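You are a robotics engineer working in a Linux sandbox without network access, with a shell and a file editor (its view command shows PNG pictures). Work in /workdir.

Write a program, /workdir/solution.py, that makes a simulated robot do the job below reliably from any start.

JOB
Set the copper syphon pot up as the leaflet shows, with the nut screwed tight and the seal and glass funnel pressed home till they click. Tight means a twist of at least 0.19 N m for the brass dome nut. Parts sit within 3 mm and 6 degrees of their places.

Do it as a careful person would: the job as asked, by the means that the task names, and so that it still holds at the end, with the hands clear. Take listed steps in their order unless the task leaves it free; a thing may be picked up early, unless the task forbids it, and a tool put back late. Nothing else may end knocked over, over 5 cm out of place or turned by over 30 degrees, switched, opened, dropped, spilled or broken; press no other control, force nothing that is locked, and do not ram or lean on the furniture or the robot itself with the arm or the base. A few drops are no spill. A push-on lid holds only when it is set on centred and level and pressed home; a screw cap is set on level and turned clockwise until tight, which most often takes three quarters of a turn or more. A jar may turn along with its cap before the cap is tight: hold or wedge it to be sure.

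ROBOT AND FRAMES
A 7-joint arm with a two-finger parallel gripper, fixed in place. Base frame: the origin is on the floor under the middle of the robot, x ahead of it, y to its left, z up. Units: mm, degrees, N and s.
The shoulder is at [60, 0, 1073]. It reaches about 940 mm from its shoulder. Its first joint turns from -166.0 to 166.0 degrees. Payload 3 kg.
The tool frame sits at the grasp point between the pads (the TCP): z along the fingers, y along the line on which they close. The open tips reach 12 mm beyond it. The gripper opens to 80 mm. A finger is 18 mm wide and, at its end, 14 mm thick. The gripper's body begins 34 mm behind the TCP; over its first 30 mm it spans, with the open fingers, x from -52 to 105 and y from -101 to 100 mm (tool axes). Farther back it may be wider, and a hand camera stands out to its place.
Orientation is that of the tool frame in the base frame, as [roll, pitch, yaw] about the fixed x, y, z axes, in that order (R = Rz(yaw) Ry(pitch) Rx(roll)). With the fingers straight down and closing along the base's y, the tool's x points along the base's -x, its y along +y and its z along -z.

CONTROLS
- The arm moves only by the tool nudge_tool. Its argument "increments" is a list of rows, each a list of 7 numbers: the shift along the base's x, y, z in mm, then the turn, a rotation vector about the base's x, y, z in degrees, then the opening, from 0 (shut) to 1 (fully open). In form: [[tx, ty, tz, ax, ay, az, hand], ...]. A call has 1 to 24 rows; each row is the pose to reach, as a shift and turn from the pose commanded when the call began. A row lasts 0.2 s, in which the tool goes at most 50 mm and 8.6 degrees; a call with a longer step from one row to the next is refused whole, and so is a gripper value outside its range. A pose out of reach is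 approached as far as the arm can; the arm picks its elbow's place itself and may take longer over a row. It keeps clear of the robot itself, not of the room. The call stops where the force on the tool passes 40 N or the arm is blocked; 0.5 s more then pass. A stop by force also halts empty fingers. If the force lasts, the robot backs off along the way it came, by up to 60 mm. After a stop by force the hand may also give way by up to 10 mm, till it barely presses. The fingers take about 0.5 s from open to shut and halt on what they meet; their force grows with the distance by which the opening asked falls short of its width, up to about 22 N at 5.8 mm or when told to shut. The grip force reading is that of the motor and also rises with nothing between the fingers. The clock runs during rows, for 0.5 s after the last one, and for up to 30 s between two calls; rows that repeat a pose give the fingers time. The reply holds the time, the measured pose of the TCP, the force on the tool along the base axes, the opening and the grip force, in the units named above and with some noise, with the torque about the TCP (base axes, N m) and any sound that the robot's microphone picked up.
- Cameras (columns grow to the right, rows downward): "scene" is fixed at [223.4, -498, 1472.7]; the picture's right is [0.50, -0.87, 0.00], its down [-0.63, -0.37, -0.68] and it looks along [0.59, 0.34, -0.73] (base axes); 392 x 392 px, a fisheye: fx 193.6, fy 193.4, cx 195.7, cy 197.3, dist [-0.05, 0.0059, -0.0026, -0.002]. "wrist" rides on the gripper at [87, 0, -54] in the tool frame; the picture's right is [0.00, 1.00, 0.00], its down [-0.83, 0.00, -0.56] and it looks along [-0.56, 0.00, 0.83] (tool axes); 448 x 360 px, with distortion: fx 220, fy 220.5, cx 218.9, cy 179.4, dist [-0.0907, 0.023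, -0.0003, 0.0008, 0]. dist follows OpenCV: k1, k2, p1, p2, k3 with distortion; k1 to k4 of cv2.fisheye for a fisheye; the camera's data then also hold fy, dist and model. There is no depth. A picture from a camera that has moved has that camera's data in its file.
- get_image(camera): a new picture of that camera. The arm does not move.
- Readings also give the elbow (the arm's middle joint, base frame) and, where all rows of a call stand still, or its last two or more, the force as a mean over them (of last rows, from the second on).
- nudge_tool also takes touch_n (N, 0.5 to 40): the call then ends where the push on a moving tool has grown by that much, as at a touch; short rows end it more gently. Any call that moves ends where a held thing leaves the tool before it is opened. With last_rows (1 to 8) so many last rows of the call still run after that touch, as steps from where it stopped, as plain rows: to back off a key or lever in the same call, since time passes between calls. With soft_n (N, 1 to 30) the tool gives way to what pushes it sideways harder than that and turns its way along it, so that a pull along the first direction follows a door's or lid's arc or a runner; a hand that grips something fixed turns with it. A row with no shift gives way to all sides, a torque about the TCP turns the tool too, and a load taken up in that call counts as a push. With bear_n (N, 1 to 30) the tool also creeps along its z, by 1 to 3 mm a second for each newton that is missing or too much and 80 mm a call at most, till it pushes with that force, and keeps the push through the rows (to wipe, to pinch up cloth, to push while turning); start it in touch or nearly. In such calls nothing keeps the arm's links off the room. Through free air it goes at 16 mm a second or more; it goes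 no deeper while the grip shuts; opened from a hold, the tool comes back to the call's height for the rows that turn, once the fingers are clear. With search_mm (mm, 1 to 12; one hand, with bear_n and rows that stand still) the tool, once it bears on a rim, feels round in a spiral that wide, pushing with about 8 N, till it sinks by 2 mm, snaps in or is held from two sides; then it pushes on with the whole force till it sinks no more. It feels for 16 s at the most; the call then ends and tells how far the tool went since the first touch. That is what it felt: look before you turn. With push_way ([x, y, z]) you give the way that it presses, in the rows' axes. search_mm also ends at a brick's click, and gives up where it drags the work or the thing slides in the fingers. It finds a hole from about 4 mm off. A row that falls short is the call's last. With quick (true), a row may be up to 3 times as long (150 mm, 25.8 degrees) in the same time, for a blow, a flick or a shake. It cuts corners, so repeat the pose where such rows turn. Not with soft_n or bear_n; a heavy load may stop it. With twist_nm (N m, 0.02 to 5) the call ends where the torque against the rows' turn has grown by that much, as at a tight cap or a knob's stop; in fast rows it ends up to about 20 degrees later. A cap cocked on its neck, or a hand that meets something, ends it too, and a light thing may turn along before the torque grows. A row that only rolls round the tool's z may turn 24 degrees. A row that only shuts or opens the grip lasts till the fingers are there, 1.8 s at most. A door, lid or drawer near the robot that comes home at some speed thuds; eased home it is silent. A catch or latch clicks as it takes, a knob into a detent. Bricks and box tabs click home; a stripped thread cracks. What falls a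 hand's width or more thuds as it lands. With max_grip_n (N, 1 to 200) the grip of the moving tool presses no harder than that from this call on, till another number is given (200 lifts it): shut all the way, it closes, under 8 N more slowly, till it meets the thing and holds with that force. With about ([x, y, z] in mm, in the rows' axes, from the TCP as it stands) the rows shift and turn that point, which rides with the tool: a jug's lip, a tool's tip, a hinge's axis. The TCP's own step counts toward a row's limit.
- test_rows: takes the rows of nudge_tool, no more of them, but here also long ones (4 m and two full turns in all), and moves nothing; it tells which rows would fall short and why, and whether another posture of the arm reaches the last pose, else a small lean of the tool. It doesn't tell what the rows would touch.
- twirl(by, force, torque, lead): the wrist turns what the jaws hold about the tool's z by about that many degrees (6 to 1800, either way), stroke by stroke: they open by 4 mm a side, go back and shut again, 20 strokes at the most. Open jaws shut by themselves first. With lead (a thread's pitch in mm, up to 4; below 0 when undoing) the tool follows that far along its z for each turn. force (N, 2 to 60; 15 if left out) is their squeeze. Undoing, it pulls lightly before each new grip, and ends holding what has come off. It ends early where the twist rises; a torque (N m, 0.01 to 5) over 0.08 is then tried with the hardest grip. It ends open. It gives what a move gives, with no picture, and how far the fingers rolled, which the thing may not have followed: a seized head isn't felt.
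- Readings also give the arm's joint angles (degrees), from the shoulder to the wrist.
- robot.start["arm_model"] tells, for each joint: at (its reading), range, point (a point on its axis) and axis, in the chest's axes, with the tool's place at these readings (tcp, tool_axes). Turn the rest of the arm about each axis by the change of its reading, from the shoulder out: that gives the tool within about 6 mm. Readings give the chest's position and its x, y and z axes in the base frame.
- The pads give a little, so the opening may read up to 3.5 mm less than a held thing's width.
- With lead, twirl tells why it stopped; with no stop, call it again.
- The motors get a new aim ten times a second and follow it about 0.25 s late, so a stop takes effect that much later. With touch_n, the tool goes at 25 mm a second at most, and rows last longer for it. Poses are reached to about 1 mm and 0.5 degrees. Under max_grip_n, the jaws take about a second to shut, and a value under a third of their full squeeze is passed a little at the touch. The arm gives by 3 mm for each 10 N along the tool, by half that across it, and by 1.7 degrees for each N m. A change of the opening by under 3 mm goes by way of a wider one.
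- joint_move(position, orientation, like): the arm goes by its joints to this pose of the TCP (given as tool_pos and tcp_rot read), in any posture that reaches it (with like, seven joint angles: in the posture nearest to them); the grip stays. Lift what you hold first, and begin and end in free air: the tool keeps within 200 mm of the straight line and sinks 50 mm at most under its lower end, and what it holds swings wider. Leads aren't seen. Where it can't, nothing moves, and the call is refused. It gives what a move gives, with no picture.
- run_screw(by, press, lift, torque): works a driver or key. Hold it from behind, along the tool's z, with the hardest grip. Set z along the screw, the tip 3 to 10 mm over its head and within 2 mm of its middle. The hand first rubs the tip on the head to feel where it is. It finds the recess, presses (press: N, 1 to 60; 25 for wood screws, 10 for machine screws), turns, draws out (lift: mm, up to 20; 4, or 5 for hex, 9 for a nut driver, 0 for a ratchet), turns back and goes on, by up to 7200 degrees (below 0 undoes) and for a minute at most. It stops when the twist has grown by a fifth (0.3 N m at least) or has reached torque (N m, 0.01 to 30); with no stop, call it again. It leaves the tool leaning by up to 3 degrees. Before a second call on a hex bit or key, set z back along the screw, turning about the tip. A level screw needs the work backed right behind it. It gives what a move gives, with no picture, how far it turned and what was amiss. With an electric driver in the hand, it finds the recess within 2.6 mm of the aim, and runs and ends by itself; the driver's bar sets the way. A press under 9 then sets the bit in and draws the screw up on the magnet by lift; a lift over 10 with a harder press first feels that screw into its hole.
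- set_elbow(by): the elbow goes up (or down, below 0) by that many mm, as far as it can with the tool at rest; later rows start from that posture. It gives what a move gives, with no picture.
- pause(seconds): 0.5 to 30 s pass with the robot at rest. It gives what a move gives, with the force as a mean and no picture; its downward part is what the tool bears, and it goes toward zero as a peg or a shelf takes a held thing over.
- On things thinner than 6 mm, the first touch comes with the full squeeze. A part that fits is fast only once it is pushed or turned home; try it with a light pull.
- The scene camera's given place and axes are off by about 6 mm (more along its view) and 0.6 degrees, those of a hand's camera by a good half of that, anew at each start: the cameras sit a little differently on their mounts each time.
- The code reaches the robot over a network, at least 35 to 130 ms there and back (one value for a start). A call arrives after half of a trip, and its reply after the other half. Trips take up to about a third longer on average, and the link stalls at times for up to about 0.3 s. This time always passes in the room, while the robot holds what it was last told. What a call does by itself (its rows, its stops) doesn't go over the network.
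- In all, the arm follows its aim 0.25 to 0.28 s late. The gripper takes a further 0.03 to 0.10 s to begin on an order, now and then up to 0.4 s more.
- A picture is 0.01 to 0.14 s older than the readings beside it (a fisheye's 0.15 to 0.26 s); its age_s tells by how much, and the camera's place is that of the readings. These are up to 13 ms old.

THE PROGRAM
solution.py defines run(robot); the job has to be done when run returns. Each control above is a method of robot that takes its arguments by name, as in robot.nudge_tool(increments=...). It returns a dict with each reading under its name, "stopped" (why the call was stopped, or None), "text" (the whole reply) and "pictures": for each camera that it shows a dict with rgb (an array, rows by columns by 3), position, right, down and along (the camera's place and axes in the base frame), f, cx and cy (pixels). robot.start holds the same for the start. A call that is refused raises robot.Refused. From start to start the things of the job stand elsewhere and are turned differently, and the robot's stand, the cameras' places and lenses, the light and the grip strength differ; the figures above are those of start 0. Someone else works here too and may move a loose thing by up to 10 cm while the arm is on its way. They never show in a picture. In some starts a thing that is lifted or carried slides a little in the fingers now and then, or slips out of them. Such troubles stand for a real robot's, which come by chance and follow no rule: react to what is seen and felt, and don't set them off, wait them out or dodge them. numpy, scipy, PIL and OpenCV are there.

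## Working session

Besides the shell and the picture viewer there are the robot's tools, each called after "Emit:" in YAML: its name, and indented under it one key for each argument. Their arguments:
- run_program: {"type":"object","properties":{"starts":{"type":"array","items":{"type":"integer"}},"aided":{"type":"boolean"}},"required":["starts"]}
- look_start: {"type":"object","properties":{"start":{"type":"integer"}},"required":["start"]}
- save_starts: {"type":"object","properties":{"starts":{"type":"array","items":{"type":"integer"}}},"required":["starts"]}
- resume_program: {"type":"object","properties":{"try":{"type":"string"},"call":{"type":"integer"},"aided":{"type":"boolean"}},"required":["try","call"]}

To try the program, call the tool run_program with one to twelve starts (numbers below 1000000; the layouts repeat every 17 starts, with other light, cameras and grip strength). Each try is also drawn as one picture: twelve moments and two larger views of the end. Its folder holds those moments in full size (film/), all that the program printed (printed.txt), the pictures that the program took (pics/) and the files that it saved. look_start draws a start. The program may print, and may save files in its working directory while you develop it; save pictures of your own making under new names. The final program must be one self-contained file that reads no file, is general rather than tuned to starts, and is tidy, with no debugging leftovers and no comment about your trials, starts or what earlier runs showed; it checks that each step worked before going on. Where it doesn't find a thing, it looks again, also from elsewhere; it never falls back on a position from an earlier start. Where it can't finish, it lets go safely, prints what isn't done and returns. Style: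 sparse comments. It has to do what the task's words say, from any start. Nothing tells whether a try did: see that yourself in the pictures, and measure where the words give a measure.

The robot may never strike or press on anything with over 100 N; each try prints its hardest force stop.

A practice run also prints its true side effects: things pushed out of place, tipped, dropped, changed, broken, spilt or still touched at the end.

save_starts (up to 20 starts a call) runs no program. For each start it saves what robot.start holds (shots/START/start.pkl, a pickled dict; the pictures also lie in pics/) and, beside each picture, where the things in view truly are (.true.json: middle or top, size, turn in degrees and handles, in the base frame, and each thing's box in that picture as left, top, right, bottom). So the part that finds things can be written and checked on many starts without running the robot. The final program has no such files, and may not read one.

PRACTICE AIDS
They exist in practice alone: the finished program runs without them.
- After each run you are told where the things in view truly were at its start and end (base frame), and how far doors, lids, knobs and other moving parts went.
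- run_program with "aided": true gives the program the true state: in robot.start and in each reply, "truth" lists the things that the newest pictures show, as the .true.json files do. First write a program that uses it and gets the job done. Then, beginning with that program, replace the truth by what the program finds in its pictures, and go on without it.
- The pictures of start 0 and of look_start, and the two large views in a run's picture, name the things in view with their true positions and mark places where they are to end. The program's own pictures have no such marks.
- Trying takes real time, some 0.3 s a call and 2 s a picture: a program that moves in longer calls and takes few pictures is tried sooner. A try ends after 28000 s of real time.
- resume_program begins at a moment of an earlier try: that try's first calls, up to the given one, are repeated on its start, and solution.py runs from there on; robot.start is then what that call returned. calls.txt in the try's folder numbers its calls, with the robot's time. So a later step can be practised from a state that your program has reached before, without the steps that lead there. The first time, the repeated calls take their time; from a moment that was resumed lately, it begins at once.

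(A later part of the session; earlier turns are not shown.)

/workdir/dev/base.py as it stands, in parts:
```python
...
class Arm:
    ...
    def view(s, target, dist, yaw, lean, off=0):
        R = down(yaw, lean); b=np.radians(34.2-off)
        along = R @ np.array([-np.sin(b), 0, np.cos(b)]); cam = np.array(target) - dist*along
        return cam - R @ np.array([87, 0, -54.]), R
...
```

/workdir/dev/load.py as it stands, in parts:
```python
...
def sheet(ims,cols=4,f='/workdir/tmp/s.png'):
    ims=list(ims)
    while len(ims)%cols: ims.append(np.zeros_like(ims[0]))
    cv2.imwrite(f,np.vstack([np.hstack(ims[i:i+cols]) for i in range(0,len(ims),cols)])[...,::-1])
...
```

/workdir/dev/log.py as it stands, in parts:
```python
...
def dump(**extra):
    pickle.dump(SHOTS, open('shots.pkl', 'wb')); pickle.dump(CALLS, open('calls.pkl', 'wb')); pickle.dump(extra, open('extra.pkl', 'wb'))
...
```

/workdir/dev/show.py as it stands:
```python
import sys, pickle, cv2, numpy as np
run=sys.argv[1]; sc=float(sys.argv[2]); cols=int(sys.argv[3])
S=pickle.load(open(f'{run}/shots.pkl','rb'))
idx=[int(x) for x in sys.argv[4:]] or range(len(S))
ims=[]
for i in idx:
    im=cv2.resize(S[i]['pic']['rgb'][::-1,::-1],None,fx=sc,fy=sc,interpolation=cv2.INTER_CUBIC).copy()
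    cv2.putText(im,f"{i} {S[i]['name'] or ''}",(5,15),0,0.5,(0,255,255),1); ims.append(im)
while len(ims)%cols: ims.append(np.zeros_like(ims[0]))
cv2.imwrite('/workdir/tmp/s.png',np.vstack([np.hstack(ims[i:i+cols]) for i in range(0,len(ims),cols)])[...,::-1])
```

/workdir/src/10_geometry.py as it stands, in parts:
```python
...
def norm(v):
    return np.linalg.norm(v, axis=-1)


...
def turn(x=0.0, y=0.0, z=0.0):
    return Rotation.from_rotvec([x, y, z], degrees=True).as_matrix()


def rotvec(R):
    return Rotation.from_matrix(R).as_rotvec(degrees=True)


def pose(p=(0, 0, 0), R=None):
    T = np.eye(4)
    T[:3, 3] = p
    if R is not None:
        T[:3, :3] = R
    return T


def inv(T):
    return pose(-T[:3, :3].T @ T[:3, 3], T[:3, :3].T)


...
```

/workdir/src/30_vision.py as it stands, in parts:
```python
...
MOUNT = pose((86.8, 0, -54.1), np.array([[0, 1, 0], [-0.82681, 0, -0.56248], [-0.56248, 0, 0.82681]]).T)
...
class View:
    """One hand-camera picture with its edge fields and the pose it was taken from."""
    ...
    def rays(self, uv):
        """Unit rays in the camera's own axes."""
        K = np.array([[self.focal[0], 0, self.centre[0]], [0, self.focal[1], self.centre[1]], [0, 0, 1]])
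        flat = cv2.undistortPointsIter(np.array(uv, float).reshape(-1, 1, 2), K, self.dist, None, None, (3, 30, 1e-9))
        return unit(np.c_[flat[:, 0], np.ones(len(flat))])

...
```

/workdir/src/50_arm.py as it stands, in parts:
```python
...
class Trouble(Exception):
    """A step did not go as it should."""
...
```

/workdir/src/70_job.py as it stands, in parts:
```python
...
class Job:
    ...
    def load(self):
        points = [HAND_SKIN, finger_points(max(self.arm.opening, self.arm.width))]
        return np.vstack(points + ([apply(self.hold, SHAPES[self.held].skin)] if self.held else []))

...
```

Emit:
run_program:
  starts: [12,13,14,15,16]
  aided: true

```text
start 12: the program ran to its end; ended at 28 s after 21 calls; force stops 0; side effects: none; picture: runs/021_start12/film.png
truly, at the start (base frame, mm): copper spirit burner middle [638.0, 379.0, 769.0], turned -44.0 degrees; white wick holder middle [393.0, 687.0, 775.0], turned -40.0 degrees; steel snuffer middle [398.0, 413.0, 761.0], turned -39.0 degrees; steel windscreen middle [698.0, 267.0, 777.0], turned -71.0 degrees; copper fork arm middle [314.0, 582.0, 754.0], turned -46.0 degrees; collared glass globe middle [463.0, 656.0, 818.0], turned -40.0 degrees; white cloth filter middle [337.0, 742.0, 803.0], turned -40.0 degrees; copper syphon lid middle [753.0, 370.0, 764.0], turned -41.0 degrees; round handled stirrer middle [459.0, 722.0, 823.0], turned -40.0 degrees; brass dome nut middle [429.0, 463.0, 761.0], turned -64.0 degrees; red rubber seal middle [526.0, 324.0, 760.0], turned -68.0 degrees; small glass funnel middle [407.0, 745.0, 877.0], turned -40.0 degrees; walnut syphon stand middle [535.0, 493.0, 854.0], turned -45.0 degrees
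truly, at the end (base frame, mm): copper spirit burner middle [638.0, 379.0, 769.0], turned -44.0 degrees; white wick holder middle [393.0, 687.0, 775.0], turned -40.0 degrees; steel snuffer middle [398.0, 413.0, 761.0], turned -39.0 degrees; steel windscreen middle [698.0, 267.0, 777.0], turned -71.0 degrees; copper fork arm middle [314.0, 582.0, 754.0], turned -46.0 degrees; collared glass globe middle [463.0, 656.0, 818.0], turned -40.0 degrees; white cloth filter middle [337.0, 742.0, 803.0], turned -40.0 degrees; copper syphon lid middle [753.0, 370.0, 764.0], turned -41.0 degrees; round handled stirrer middle [459.0, 722.0, 823.0], turned -40.0 degrees; brass dome nut middle [429.0, 463.0, 761.0], turned -64.0 degrees; red rubber seal middle [526.0, 324.0, 760.0], turned -68.0 degrees; small glass funnel middle [407.0, 745.0, 877.0], turned -40.0 degrees; walnut syphon stand middle [535.0, 493.0, 854.0], turned -45.0 degrees; beech drying board middle [425.0, 704.0, 810.0], turned -40.0 degrees; flask cup middle [679.0, 834.0, 982.0], turned -45.0 degrees
[2] at [400.0, 400.0, 1199.2] F [-1.2, -0.1, -0.4] M [-0.02, -0.03, 0.0] w 80.0 q [45, -7, 4, 108, 0, 79, 4] 
[4] at [298.9, 389.5, 1100.7] F [-0.8, -0.1, 0.4] M [-0.03, -0.03, -0.01] w 80.0 q [48, -8, 9, 121, 4, 82, 10] 
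[6] at [330.6, 520.3, 1100.1] F [-0.1, 0.8, -0.8] M [0.05, 0.04, -0.02] w 80.0 q [49, 8, 12, 103, 7, 74, 58] 
[8] at [400.1, 600.0, 1119.4] F [0.4, 0.2, 0.0] M [0.03, 0.01, 0.01] w 80.0 q [56, 25, 7, 77, -3, 78, 102] 
[10] at [470.4, 470.4, 1129.3] F [-0.3, 0.1, -0.5] M [0.04, -0.02, -0.02] w 80.0 q [51, 8, 3, 102, -21, 66, 82] 
[12] at [499.6, 299.1, 1100.2] F [0.1, -0.1, 0.0] M [0.02, -0.02, 0.01] w 80.0 q [37, 9, -2, 101, -3, 91, -9] 
[14] at [520.0, 320.3, 1100.9] F [0.0, 0.3, 0.2] M [-0.01, 0.03, 0.01] w 80.0 q [35, -2, -2, 118, 10, 59, -62] 
[16] at [600.2, 390.1, 1119.2] F [0.2, 0.6, 0.7] M [-0.03, 0.0, 0.02] w 80.0 q [38, 20, -3, 84, 1, 76, -105] 
[18] at [480.4, 500.2, 1120.7] F [0.6, -0.4, 0.2] M [0.02, -0.02, -0.01] w 80.0 q [47, 11, 6, 100, -14, 60, -126] 
[20] at [479.8, 469.7, 1120.1] F [0.7, 0.5, -0.8] M [-0.01, -0.01, -0.01] w 80.0 q [38, 13, 11, 95, -2, 72, -185]

start 13: the program ran to its end; ended at 28 s after 21 calls; force stops 0; side effects: none; picture: runs/021_start13/film.png
truly, at the start (base frame, mm): copper spirit burner middle [644.0, 412.0, 769.0], turned -47.0 degrees; white wick holder middle [333.0, 699.0, 775.0], turned -44.0 degrees; steel snuffer middle [477.0, 345.0, 761.0], turned -63.0 degrees; steel windscreen middle [630.0, 281.0, 777.0], turned -72.0 degrees; copper fork arm middle [319.0, 592.0, 754.0], turned -37.0 degrees; collared glass globe middle [401.0, 663.0, 818.0], turned -44.0 degrees; white cloth filter middle [280.0, 757.0, 803.0], turned -44.0 degrees; copper syphon lid middle [739.0, 377.0, 764.0], turned -45.0 degrees; round handled stirrer middle [401.0, 730.0, 823.0], turned -44.0 degrees; brass dome nut middle [436.0, 430.0, 761.0], turned -64.0 degrees; red rubber seal middle [528.0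, 322.0, 760.0], turned -38.0 degrees; small glass funnel middle [351.0, 756.0, 877.0], turned -44.0 degrees; walnut syphon stand middle [535.0, 493.0, 854.0], turned -45.0 degrees; beech drying board middle [366.0, 714.0, 810.0], turned -44.0 degrees
truly, at the end (base frame, mm): copper spirit burner middle [644.0, 412.0, 769.0], turned -47.0 degrees; white wick holder middle [333.0, 699.0, 775.0], turned -44.0 degrees; steel snuffer middle [477.0, 345.0, 761.0], turned -63.0 degrees; steel windscreen middle [630.0, 281.0, 777.0], turned -72.0 degrees; copper fork arm middle [319.0, 592.0, 754.0], turned -37.0 degrees; collared glass globe middle [401.0, 663.0, 818.0], turned -44.0 degrees; white cloth filter middle [280.0, 757.0, 803.0], turned -44.0 degrees; copper syphon lid middle [739.0, 377.0, 764.0], turned -45.0 degrees; brass dome nut middle [436.0, 430.0, 761.0], turned -64.0 degrees; red rubber seal middle [528.0, 322.0, 760.0], turned -38.0 degrees; small glass funnel middle [351.0, 756.0, 877.0], turned -44.0 degrees; walnut syphon stand middle [535.0, 493.0, 854.0], turned -45.0 degrees; flask cup middle [679.0, 834.0, 982.0], turned -45.0 degrees; leaflet middle [828.0, 517.0, 883.0], turned -45.0 degrees; beech drying board middle [366.0, 714.0, 810.0], turned -44.0 degrees
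[2] at [400.9, 399.7, 1198.3] F [-0.5, 0.4, 0.0] M [0.03, 0.04, 0.02] w 80.3 q [53, -7, -3, 108, 0, 79, 5] 
[4] at [299.9, 391.0, 1098.8] F [0.9, 0.3, 0.1] M [0.02, 0.02, -0.03] w 80.3 q [55, -8, 2, 121, 3, 81, 12] 
[6] at [329.8, 519.1, 1100.9] F [-0.4, 0.3, 0.1] M [-0.02, 0.03, 0.0] w 80.3 q [56, 8, 4, 103, 8, 74, 57] 
[8] at [399.2, 600.2, 1120.0] F [-1.1, 0.5, -0.2] M [-0.01, -0.03, -0.04] w 80.3 q [64, 25, -4, 77, 2, 78, 100] 
[10] at [470.2, 469.8, 1130.8] F [0.1, -0.1, 0.3] M [0.04, 0.03, 0.01] w 80.3 q [61, 8, -8, 102, -20, 66, 81] 
[12] at [501.1, 299.8, 1099.4] F [0.0, 0.3, -0.7] M [-0.02, -0.01, -0.02] w 80.3 q [46, 9, -12, 101, -1, 90, -10] 
[14] at [518.8, 320.2, 1100.1] F [-0.2, 0.2, -0.5] M [0.0, 0.0, -0.04] w 80.3 q [44, -2, -12, 118, 9, 59, -61] 
[16] at [599.7, 389.4, 1120.2] F [0.0, 0.3, 0.3] M [-0.03, -0.03, 0.0] w 80.3 q [46, 20, -12, 84, 4, 76, -107] 
[18] at [480.1, 500.5, 1121.3] F [-0.6, 0.6, -0.1] M [-0.01, -0.01, 0.0] w 80.3 q [55, 11, -3, 100, -12, 59, -128] 
[20] at [480.4, 469.6, 1118.2] F [-0.9, 0.4, 0.5] M [0.02, 0.02, -0.02] w 80.3 q [46, 13, 2, 95, -1, 72, -186]

start 14: the program ran to its end; ended at 29 s after 21 calls; force stops 0; side effects: none; picture: runs/021_start14/film.png
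truly, at the start (base frame, mm): copper spirit burner middle [648.0, 410.0, 769.0], turned -43.0 degrees; white wick holder middle [364.0, 660.0, 775.0], turned -46.0 degrees; steel snuffer middle [475.0, 426.0, 761.0], turned -60.0 degrees; steel windscreen middle [642.0, 259.0, 777.0], turned -67.0 degrees; copper fork arm middle [332.0, 534.0, 754.0], turned -57.0 degrees; collared glass globe middle [431.0, 623.0, 818.0], turned -46.0 degrees; white cloth filter middle [314.0, 720.0, 803.0], turned -46.0 degrees; copper syphon lid middle [768.0, 354.0, 764.0], turned -27.0 degrees; round handled stirrer middle [434.0, 689.0, 823.0], turned -46.0 degrees; brass dome nut middle [430.0, 390.0, 761.0], turned -80.0 degrees; red rubber seal middle [494.0, 349.0, 760.0], turned -47.0 degrees; small glass funnel middle [385.0, 717.0, 877.0], turned -46.0 degrees
truly, at the end (base frame, mm): copper spirit burner middle [648.0, 410.0, 769.0], turned -43.0 degrees; white wick holder middle [364.0, 660.0, 775.0], turned -46.0 degrees; steel snuffer middle [475.0, 426.0, 761.0], turned -60.0 degrees; steel windscreen middle [642.0, 259.0, 777.0], turned -67.0 degrees; copper fork arm middle [332.0, 534.0, 754.0], turned -57.0 degrees; collared glass globe middle [431.0, 623.0, 818.0], turned -46.0 degrees; white cloth filter middle [314.0, 720.0, 803.0], turned -46.0 degrees; copper syphon lid middle [768.0, 354.0, 764.0], turned -27.0 degrees; round handled stirrer middle [434.0, 689.0, 823.0], turned -46.0 degrees; brass dome nut middle [430.0, 390.0, 761.0], turned -80.0 degrees; red rubber seal middle [494.0, 349.0, 760.0], turned -47.0 degrees; small glass funnel middle [385.0, 717.0, 877.0], turned -46.0 degrees; walnut syphon stand middle [535.0, 493.0, 854.0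], turned -45.0 degrees; beech drying board middle [398.0, 674.0, 810.0], turned -46.0 degrees; flask cup middle [678.0, 835.0, 982.0], turned -45.0 degrees
[2] at [400.7, 399.9, 1199.1] F [-0.9, 0.5, 0.5] M [0.0, 0.01, -0.01] w 80.1 q [41, -7, 8, 108, 1, 79, 4] 
[4] at [299.4, 389.5, 1099.5] F [-0.3, -0.1, 0.4] M [-0.02, 0.0, 0.0] w 80.1 q [44, -8, 12, 121, 5, 81, 10] 
[6] at [331.0, 521.4, 1100.0] F [-0.5, -0.5, 0.2] M [0.0, 0.0, 0.02] w 80.1 q [46, 9, 15, 102, 7, 74, 58] 
[8] at [399.8, 599.4, 1120.8] F [-0.5, -0.3, 0.2] M [0.0, 0.03, 0.01] w 80.1 q [56, 25, 6, 77, -3, 78, 102] 
[10] at [469.2, 469.4, 1130.3] F [-0.6, 0.3, -0.1] M [0.02, -0.04, 0.02] w 80.1 q [51, 8, 3, 102, -22, 66, 82] 
[12] at [501.2, 299.5, 1099.5] F [0.3, -0.2, -0.2] M [-0.02, 0.03, 0.01] w 80.1 q [37, 9, -2, 100, -3, 90, -9] 
[14] at [520.5, 320.2, 1100.9] F [0.1, -0.7, -0.1] M [-0.04, 0.02, 0.0] w 80.1 q [35, -2, -2, 118, 10, 59, -62] 
[16] at [599.0, 389.9, 1119.6] F [0.5, -0.1, 0.3] M [0.01, -0.03, 0.01] w 80.1 q [37, 20, -2, 84, 1, 76, -104] 
[18] at [480.2, 500.3, 1120.0] F [0.2, 0.1, 0.1] M [-0.01, 0.01, -0.03] w 80.1 q [46, 11, 8, 100, -15, 59, -126] 
[20] at [480.7, 469.2, 1119.9] F [-0.3, 0.5, -0.2] M [0.02, 0.01, 0.01] w 80.1 q [37, 13, 12, 94, -3, 73, -185]

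start 15: the program ran to its end; ended at 29 s after 21 calls; force stops 0; side effects: none; picture: runs/021_start15/film.png
truly, at the start (base frame, mm): copper spirit burner middle [638.0, 388.0, 769.0], turned -46.0 degrees; steel snuffer middle [472.0, 361.0, 761.0], turned -77.0 degrees; steel windscreen middle [687.0, 272.0, 777.0], turned -16.0 degrees; copper fork arm middle [323.0, 590.0, 754.0], turned -42.0 degrees; collared glass globe middle [443.0, 700.0, 818.0], turned -30.0 degrees; white cloth filter middle [304.0, 763.0, 803.0], turned -30.0 degrees; copper syphon lid middle [757.0, 388.0, 764.0], turned -48.0 degrees; round handled stirrer middle [427.0, 765.0, 823.0], turned -30.0 degrees; brass dome nut middle [423.0, 445.0, 761.0], turned -82.0 degrees; red rubber seal middle [541.0, 315.0, 760.0], turned -55.0 degrees; small glass funnel middle [373.0, 778.0, 877.0], turned -30.0 degrees; walnut syphon stand middle [535.0, 493.0, 854.0], turned -45.0 degrees
truly, at the end (base frame, mm): copper spirit burner middle [638.0, 388.0, 769.0], turned -46.0 degrees; white wick holder middle [368.0, 719.0, 775.0], turned -30.0 degrees; steel snuffer middle [472.0, 361.0, 761.0], turned -77.0 degrees; steel windscreen middle [687.0, 272.0, 777.0], turned -16.0 degrees; copper fork arm middle [323.0, 590.0, 754.0], turned -42.0 degrees; collared glass globe middle [443.0, 700.0, 818.0], turned -30.0 degrees; white cloth filter middle [304.0, 763.0, 803.0], turned -30.0 degrees; copper syphon lid middle [757.0, 388.0, 764.0], turned -48.0 degrees; round handled stirrer middle [427.0, 765.0, 823.0], turned -30.0 degrees; brass dome nut middle [423.0, 445.0, 761.0], turned -82.0 degrees; red rubber seal middle [541.0, 315.0, 760.0], turned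 -55.0 degrees; small glass funnel middle [373.0, 778.0, 877.0], turned -30.0 degrees; walnut syphon stand middle [535.0, 493.0, 854.0], turned -45.0 degrees; flask cup middle [678.0, 835.0, 982.0], turned -45.0 degrees
[2] at [400.6, 399.8, 1200.5] F [-0.2, 0.7, -0.1] M [0.02, -0.01, 0.02] w 80.2 q [45, -7, 4, 107, 0, 79, 4] 
[4] at [299.4, 390.2, 1099.7] F [-0.2, 0.2, 0.9] M [0.04, 0.01, 0.03] w 80.2 q [48, -8, 9, 121, 4, 82, 10] 
[6] at [330.7, 520.1, 1101.3] F [-0.2, 0.2, -0.2] M [0.02, -0.04, 0.03] w 80.2 q [49, 8, 11, 103, 7, 74, 58] 
[8] at [400.2, 600.1, 1119.3] F [-0.5, 0.2, 0.4] M [0.0, 0.03, 0.03] w 80.2 q [58, 25, 4, 77, -1, 78, 101] 
[10] at [469.0, 468.5, 1129.7] F [0.0, 0.4, -0.7] M [-0.02, -0.03, 0.02] w 80.2 q [54, 8, 0, 102, -21, 66, 82] 
[12] at [500.8, 301.2, 1100.0] F [-0.3, -1.0, -0.6] M [-0.01, -0.02, 0.04] w 80.2 q [40, 9, -4, 100, -3, 90, -9] 
[14] at [520.1, 319.9, 1100.3] F [0.4, 0.2, 0.0] M [-0.02, 0.01, 0.0] w 80.2 q [37, -2, -5, 118, 10, 59, -62] 
[16] at [600.5, 390.0, 1119.5] F [-0.6, 0.3, 0.2] M [0.02, -0.01, 0.01] w 80.2 q [39, 20, -4, 84, 2, 75, -105] 
[18] at [478.8, 500.7, 1120.4] F [-0.1, 0.2, 0.0] M [-0.01, 0.01, -0.03] w 80.2 q [48, 11, 5, 100, -14, 60, -126] 
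[20] at [480.8, 469.4, 1120.4] F [-0.4, -0.3, 0.1] M [0.02, 0.02, 0.03] w 80.2 q [40, 13, 10, 94, -2, 73, -185]

start 16: the program ran to its end; ended at 29 s after 21 calls; force stops 0; side effects: none; picture: runs/021_start16/film.png
truly, at the start (base frame, mm): copper spirit burner middle [630.0, 381.0, 769.0], turned -46.0 degrees; steel snuffer middle [441.0, 414.0, 761.0], turned -56.0 degrees; steel windscreen middle [687.0, 279.0, 777.0], turned -26.0 degrees; copper fork arm middle [314.0, 561.0, 754.0], turned -61.0 degrees; collared glass globe middle [384.0, 660.0, 818.0], turned -51.0 degrees; white cloth filter middle [276.0, 769.0, 803.0], turned -51.0 degrees; copper syphon lid middle [762.0, 377.0, 764.0], turned -39.0 degrees; round handled stirrer middle [393.0, 726.0, 823.0], turned -51.0 degrees; brass dome nut middle [394.0, 465.0, 761.0], turned -73.0 degrees; red rubber seal middle [533.0, 304.0, 760.0], turned -59.0 degrees; small glass funnel middle [346.0, 758.0, 877.0], turned -51.0 degrees; walnut syphon stand middle [535.0, 493.0, 854.0], turned -45.0 degrees
truly, at the end (base frame, mm): copper spirit burner middle [630.0, 381.0, 769.0], turned -46.0 degrees; white wick holder middle [320.0, 704.0, 775.0], turned -51.0 degrees; steel snuffer middle [441.0, 414.0, 761.0], turned -56.0 degrees; steel windscreen middle [687.0, 279.0, 777.0], turned -26.0 degrees; copper fork arm middle [314.0, 561.0, 754.0], turned -61.0 degrees; collared glass globe middle [384.0, 660.0, 818.0], turned -51.0 degrees; white cloth filter middle [276.0, 769.0, 803.0], turned -51.0 degrees; copper syphon lid middle [762.0, 377.0, 764.0], turned -39.0 degrees; round handled stirrer middle [393.0, 726.0, 823.0], turned -51.0 degrees; brass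 dome nut middle [394.0, 465.0, 761.0], turned -73.0 degrees; red rubber seal middle [533.0, 304.0, 760.0], turned -59.0 degrees; small glass funnel middle [346.0, 758.0, 877.0], turned -51.0 degrees; walnut syphon stand middle [535.0, 493.0, 854.0], turned -45.0 degrees; flask cup middle [678.0, 835.0, 982.0], turned -45.0 degrees
[2] at [399.4, 400.3, 1200.7] F [-0.1, -0.7, 0.0] M [0.0, 0.05, 0.01] w 79.9 q [54, -7, -4, 107, 0, 80, 5] 
[4] at [300.1, 390.3, 1102.1] F [0.3, -0.5, 0.6] M [0.03, -0.02, 0.01] w 79.9 q [56, -8, 1, 120, 3, 82, 11] 
[6] at [330.3, 521.5, 1097.4] F [0.4, 0.1, -0.2] M [0.01, -0.01, 0.02] w 79.9 q [57, 9, 4, 103, 8, 74, 57] 
[8] at [398.9, 599.5, 1120.6] F [-0.3, 0.5, 0.5] M [-0.03, 0.0, 0.0] w 79.9 q [65, 25, -6, 77, 3, 78, 99] 
[10] at [469.4, 468.5, 1130.7] F [0.0, 0.6, -0.1] M [0.0, 0.0, -0.01] w 79.9 q [63, 8, -9, 102, -20, 66, 81] 
[12] at [501.0, 300.5, 1098.4] F [1.0, 0.2, 0.3] M [-0.02, -0.03, 0.0] w 79.9 q [48, 9, -13, 101, -2, 90, -10] 
[14] at [519.7, 320.7, 1099.7] F [-1.2, -0.8, -0.4] M [0.02, -0.02, -0.01] w 79.9 q [46, -2, -13, 118, 10, 59, -62] 
[16] at [600.5, 389.6, 1121.0] F [-0.4, -0.6, 0.8] M [-0.02, -0.02, 0.04] w 79.9 q [47, 20, -13, 84, 5, 76, -107] 
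[18] at [479.9, 499.4, 1120.0] F [0.5, -0.1, -0.6] M [0.0, 0.01, 0.01] w 79.9 q [56, 11, -4, 100, -12, 59, -127] 
[20] at [480.0, 471.2, 1119.9] F [-0.8, -0.2, -0.5] M [0.0, -0.02, -0.02] w 79.9 q [47, 13, 1, 94, 0, 73, -186]
```

```bash
cd /workdir; ls runs | tail -18; python3 dev/show.py runs/021* 0.85 5
```

```text
019_start0
020_start0
020_start1
020_start10
020_start11
020_start2
020_start3
020_start4
020_start5
020_start6
020_start7
020_start8
020_start9
021_start12
021_start13
021_start14
021_start15
021_start16Traceback (most recent call last):
  File "/workdir/dev/show.py", line 2, in <module>
    run=sys.argv[1]; sc=float(sys.argv[2]); cols=int(sys.argv[3])
                        ~~~~~^^^^^^^^^^^^^
ValueError: could not convert string to float: 'runs/021_start13'
```

View /workdir/tmp/s.png

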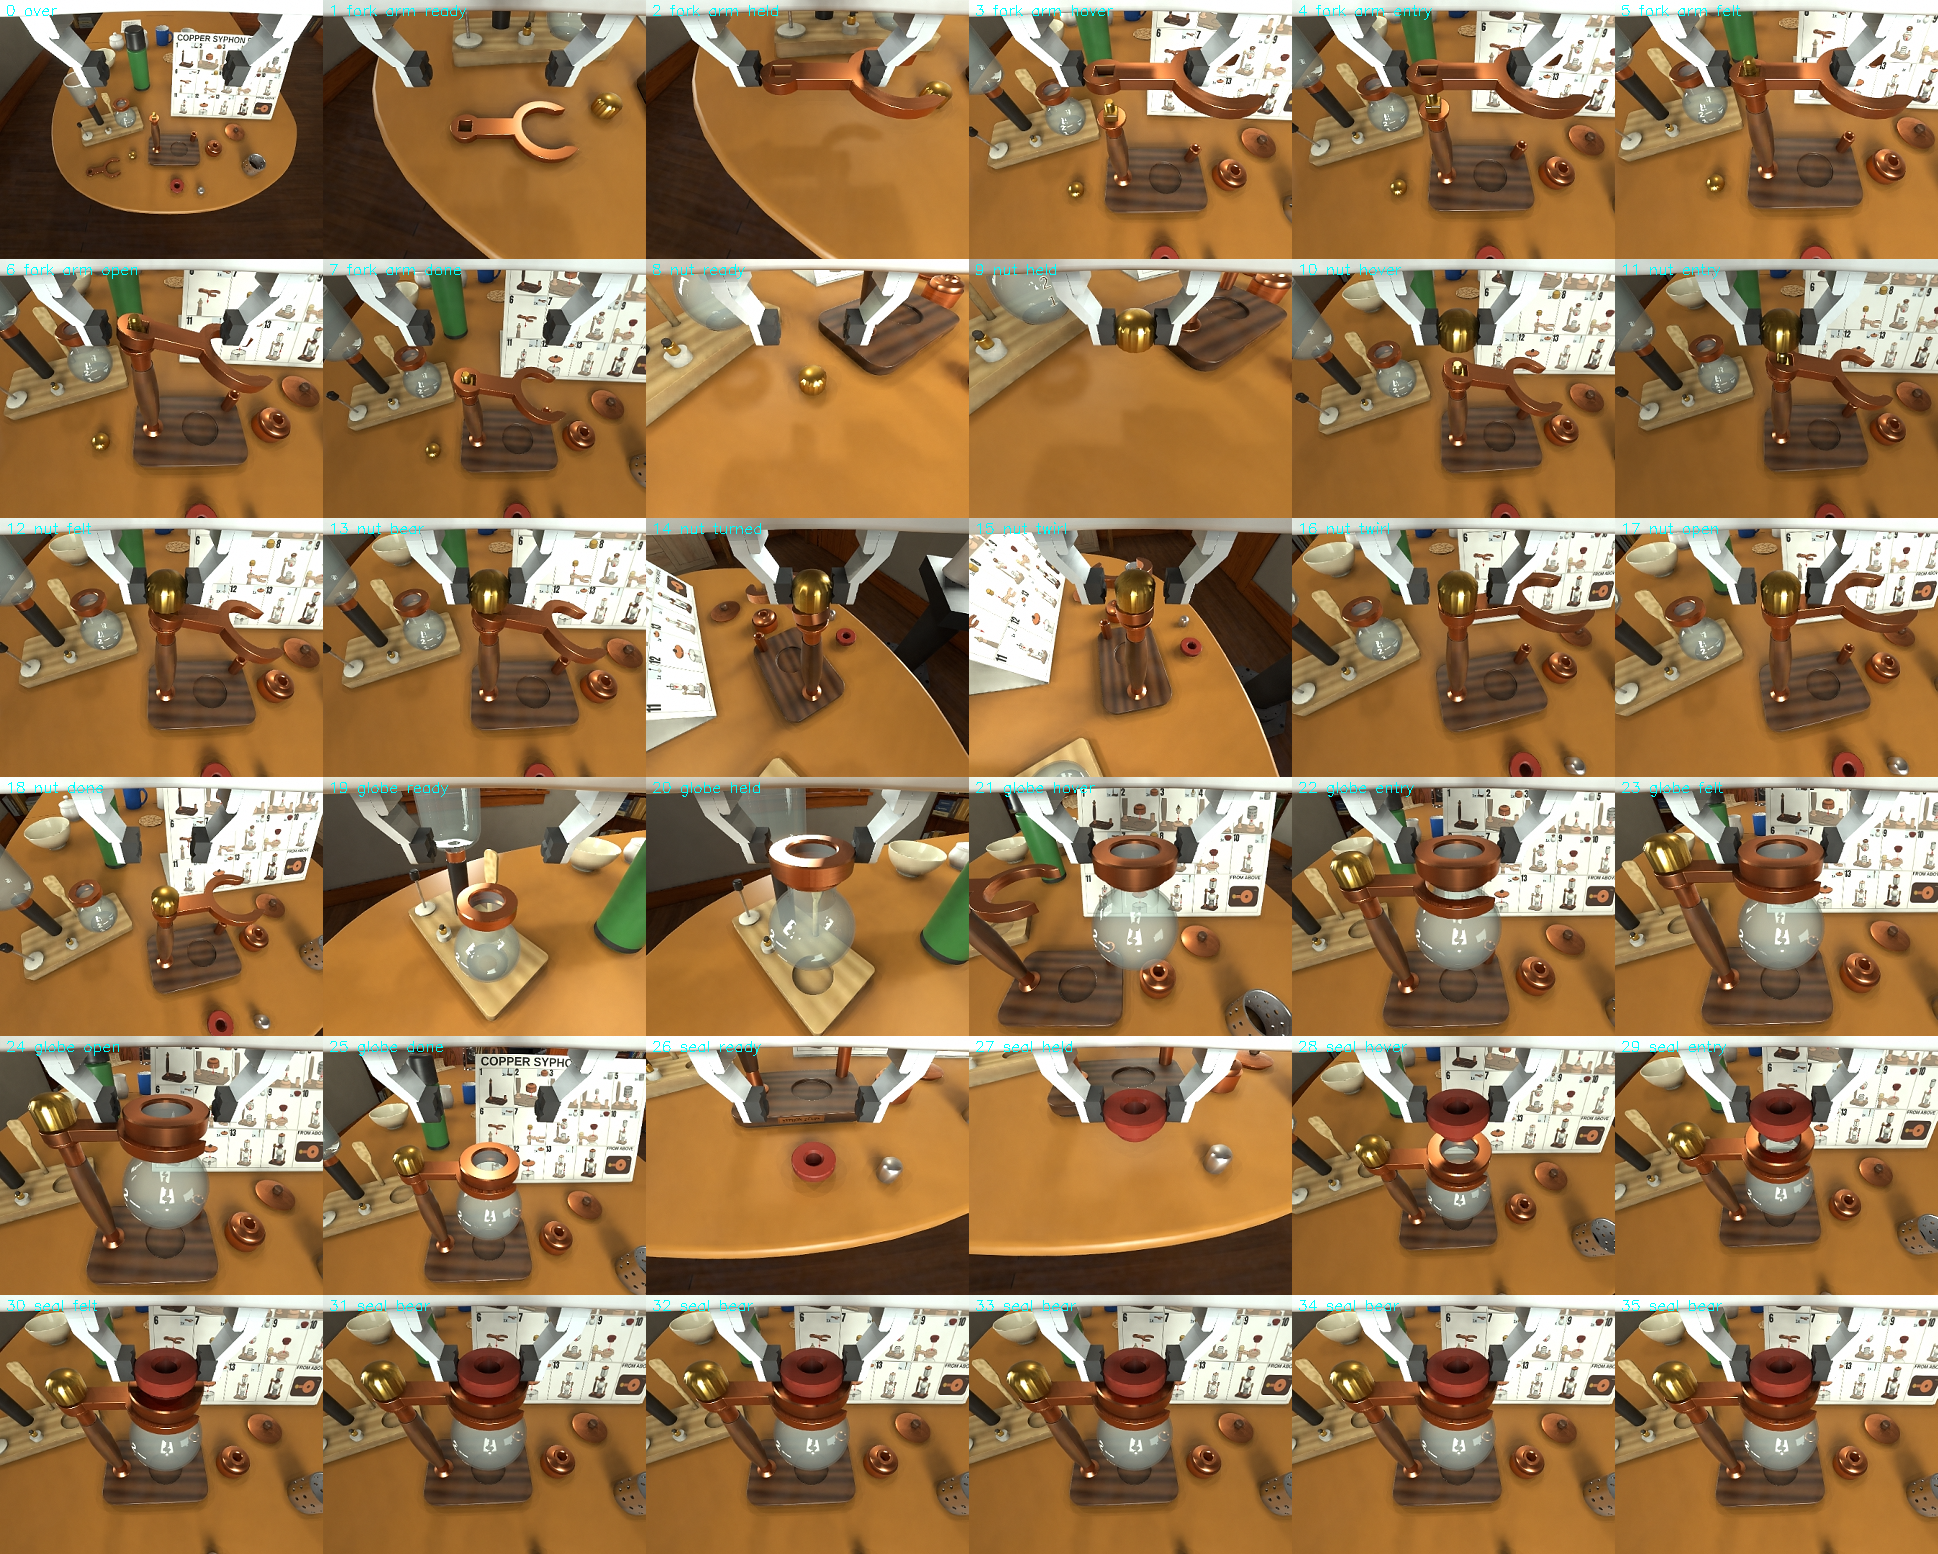

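```bash
cd /workdir; cat > src/35_calibration.py <<'E'


def landmarks(view):
    gray = cv2.resize(cv2.cvtColor(view.rgb, cv2.COLOR_RGB2GRAY), None, fx=2, fy=2, interpolation=cv2.INTER_CUBIC)
    mask = cv2.resize(cv2.erode(view.free, np.ones((7, 7), np.uint8)), None, fx=2, fy=2)
    points, marks = cv2.SIFT_create(contrastThreshold=0.015, enable_precise_upscale=True).detectAndCompute(gray, mask)
    return (view.rays([(np.array(p.pt) - 0.5) / 2 for p in points]), marks) if len(points) > 8 else None


def calibrate(views):
    """The camera's true seat on its mount: the one with which rays to the same landmark meet."""
    found = [(k, marks) for k, marks in enumerate(map(landmarks, views)) if marks]
    pairs = [(i, j, *rays_i[best.queryIdx], *rays_j[best.trainIdx])
             for (i, (rays_i, marks_i)), (j, (rays_j, marks_j)) in itertools.combinations(found, 2)
             for best, second in cv2.BFMatcher().knnMatch(marks_i, marks_j, k=2) if best.distance < 0.72 * second.distance]
    if len(pairs) < 100:
        raise Trouble("too little is seen to check the camera")
    pairs, given = np.array(pairs), np.array([view.given for view in views])

    def misses(x, pairs):
        cameras = given @ pose(x[:3], turn(*x[3:]))
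        A, B = cameras[pairs[:, 0].astype(int)], cameras[pairs[:, 1].astype(int)]
        a, b = np.einsum("nij,nj->ni", A[:, :3, :3], pairs[:, 2:5]), np.einsum("nij,nj->ni", B[:, :3, :3], pairs[:, 5:])
        across_a, across_b = np.cross(B[:, :3, 3] - A[:, :3, 3], a), np.cross(B[:, :3, 3] - A[:, :3, 3], b)
        return views[0].focal[0] * (across_a * b).sum(1) / np.hypot(norm(across_a), norm(across_b))

    x = np.zeros(6)
    for scale in (3, 1, 0.3):
        near = pairs[abs(misses(x, pairs)) < 4 * scale]
        x = least_squares(misses, x, args=(near,), loss="cauchy", f_scale=scale).x
    return pose(x[:3], turn(*x[3:]))
E
cat >> dev/load.py <<'E'
def survey(s, C=np.eye(4)):
    f=sorted(glob.glob(f'/workdir/runs/02[01]_start{s}/shots.pkl'))[0]; S=pickle.load(open(f,'rb'))
    return [View(x['pic'],pose(x['p'],x['R']),x['width'],C) for x in S],S[-1]['truth']
def six(C): return np.r_[C[:3,3],rotvec(C[:3,:3])]
np.set_printoptions(suppress=True,linewidth=170,precision=2)
E
cat > tmp/c.py <<'E'
exec(open('/workdir/dev/load.py').read())
out={}
for s in range(17):
    V,t=survey(s); t0=time.time(); C=calibrate(V); out[s]=C
    G=[six(inv(v.tool)@v.given@inv(MOUNT)) for v in V]
    print(s,six(C),'| A',six(calibrate([V[i] for i in (0,1,3,5,7,9)]))-six(C),'| B',six(calibrate([V[i] for i in (0,2,4,6,8,9)]))-six(C),np.std(G,0).max().round(2))
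pickle.dump(out,open('tmp/cal.pkl','wb'))
V,t=survey(13); sheet([v.rgb[::-1,::-1] for v in V],5)
E
time python3 tmp/c.py
```

```text
0 [ 1.1   0.9  -3.69  0.07  0.3   0.12] | A [-0.16 -0.15  0.39  0.03  0.02 -0.02] | B [ 0.14 -0.05  0.09 -0.03 -0.02  0.01] 0.37
1 [ 3.29  1.07 -1.24  0.08 -0.34 -0.02] | A [ 0.29 -0.14  0.59 -0.03 -0.01  0.03] | B [-0.09  0.66 -0.73  0.   -0.01  0.04] 0.51
2 [ 0.45 -3.54 -1.   -0.02  0.33 -0.26] | A [ 1.07 -1.09  2.   -0.02 -0.09  0.17] | B [-0.08  1.58 -0.92  0.02 -0.02  0.02] 0.49
3 [-2.   -0.5  -6.5  -0.24  0.22  0.25] | A [-0.25  0.2  -0.27 -0.    0.03 -0.06] | B [-0.09 -0.1  -0.03 -0.03 -0.01  0.03] 0.45
4 [ 1.67  0.37  8.04 -0.55 -0.02  0.48] | A [-0.65  0.48 -1.32 -0.04  0.07 -0.04] | B [ 0.25 -0.32  0.16 -0.01 -0.02 -0.01] 0.49
5 [ 1.02  0.96 -0.64 -0.01  0.    0.16] | A [-0.05  0.08 -0.55  0.    0.02  0.  ] | B [ 0.15  0.04  0.25  0.01 -0.03  0.01] 0.56
6 [ 3.3   0.42  8.27 -0.4  -0.25  0.14] | A [-1.04  1.88 -2.81 -0.    0.17 -0.3 ] | B [-0.11 -1.07  1.27 -0.07 -0.04  0.08] 0.48
7 [-0.35 -0.09 -1.25 -0.07  0.59 -0.21] | A [ 0.28  0.26 -0.6   0.04 -0.04 -0.01] | B [-0.09 -0.33  0.29 -0.04  0.01  0.01] 0.5
8 [ 5.93  1.73  2.82 -0.09  0.06 -0.29] | A [-0.12 -1.34  1.26 -0.05  0.01  0.02] | B [-0.16  0.65 -0.68 -0.01  0.01  0.03] 0.44
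9 [-0.74  1.77  4.32 -0.23  0.24 -0.11] | A [-0.42 -0.   -0.56 -0.08  0.08 -0.  ] | B [ 0.22  1.38 -0.52  0.02 -0.09  0.06] 0.52
10 [ 1.51 -2.72 -6.48 -0.02 -0.21 -0.15] | A [-0.13 -0.12  0.09  0.02  0.01 -0.05] | B [ 0.06  0.28 -0.1  -0.02 -0.01  0.01] 0.43
11 [-1.15 -1.6   0.19  0.3  -0.04 -0.15] | A [ 0.04  0.83 -0.83  0.    0.   -0.09] | B [-0.36 -0.08 -0.38 -0.02  0.01  0.06] 0.48
12 [-0.89 -1.93 -0.83 -0.19 -0.04 -0.1 ] | A [ 0.09 -0.75  0.99 -0.03 -0.02  0.06] | B [-0.02  0.25 -0.64 -0.01  0.    0.  ] 0.48
13 [ 0.46 -0.86  9.77  0.01 -0.02  0.  ] | A [ 0.15 -0.52  0.56  0.01 -0.01  0.  ] | B [ 0.38 -0.91  0.67 -0.06 -0.06  0.03] 0.58
14 [-5.17  0.23  4.44  0.17 -0.02  0.27] | A [-0.63  0.17 -0.53 -0.03  0.07 -0.08] | B [ 0.11 -0.05  0.12  0.01 -0.02  0.02] 0.5
15 [2.23 0.42 3.97 0.32 0.04 0.21] | A [ 0.38  0.01  0.73  0.04 -0.04  0.04] | B [ 0.13 -0.32 -0.11 -0.04 -0.02  0.02] 0.66
16 [ 1.46 -0.21  0.08  0.43  0.33  0.12] | A [ 0.02  0.18 -0.52  0.    0.01  0.01] | B [ 0.05 -0.12  0.31 -0.01 -0.01  0.01] 0.5
real	2m15.483s
user	3m18.025s
sys	0m17.143s
```

View /workdir/tmp/s.png

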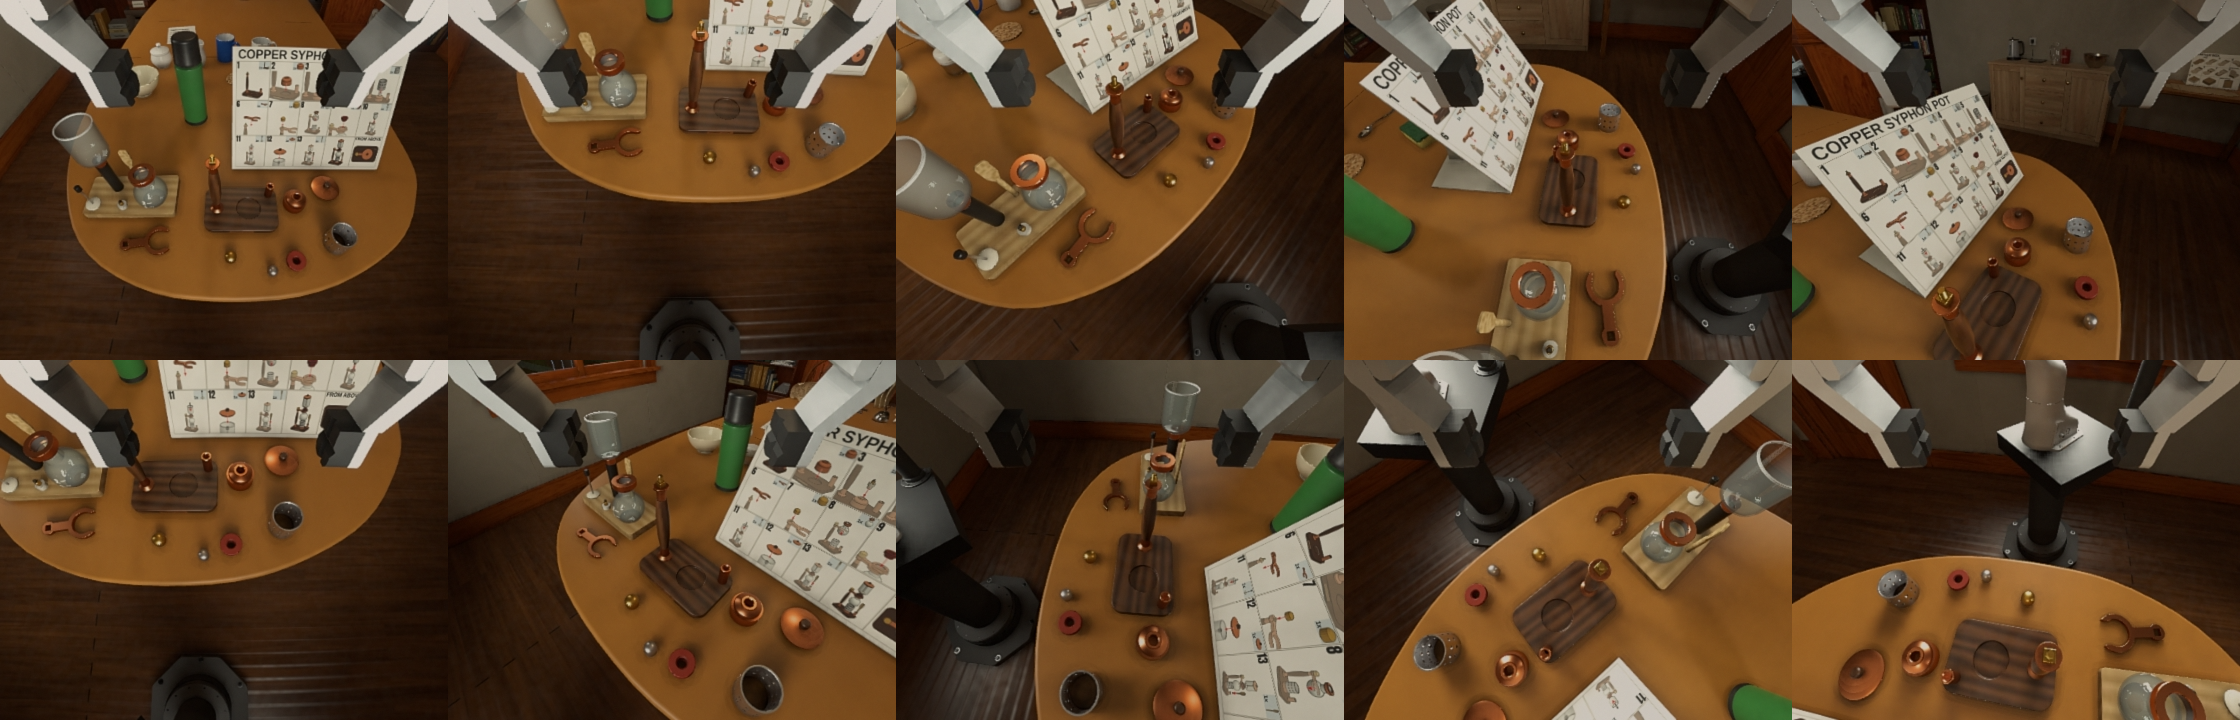

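```bash
cd /workdir; cat > tmp/c.py <<'E'
exec(open('/workdir/dev/load.py').read())
cal=pickle.load(open('tmp/cal.pkl','rb'))
V,t=survey(13)
print(np.array([six(inv(v.tool)@v.given@inv(MOUNT)) for v in V]))
S=pickle.load(open('runs/019_start0/shots.pkl','rb'))
G=np.array([six(inv(pose(x['p'],x['R']))@View(x['pic'],pose(x['p'],x['R']),80,np.eye(4)).given@inv(MOUNT)) for x in S]); print(np.median(G,0),G.std(0))
ims=[]
for s,k in ((2,1),(2,5),(12,1),(12,5)):
    V,t=survey(s,cal[s]); v=V[k]
    im=v.rgb[::-1,::-1][:130]; im=np.hstack([im[:,20:170],im[:,290:440]])
    ims.append(cv2.resize((255*(im/255)**.6).astype(np.uint8),None,fx=3.2,fy=3.2,interpolation=cv2.INTER_CUBIC))
sheet(ims,2)
E
python3 tmp/c.py
```

```text
[[ 0.31  0.39  0.09  0.03 -0.01  0.08]
 [ 0.14  0.38 -0.02  0.03  0.06 -0.05]
 [ 0.83  0.11 -0.37 -0.07 -0.07 -0.05]
 [-0.06 -0.64  0.03  0.02  0.02  0.09]
 [ 0.97  0.41 -0.08  0.09 -0.08 -0.12]
 [ 0.34  0.53  0.23 -0.03  0.02  0.  ]
 [-0.72  0.65 -0.23 -0.03  0.05  0.01]
 [-0.69  0.31  0.04  0.02  0.03  0.05]
 [-0.73 -0.38 -0.17 -0.03  0.02 -0.01]
 [-0.18 -0.57  0.11  0.04  0.04  0.01]]
[-0.21  0.52 -0.13  0.07 -0.05  0.04] [0.26 0.22 0.17 0.04 0.04 0.04]
```

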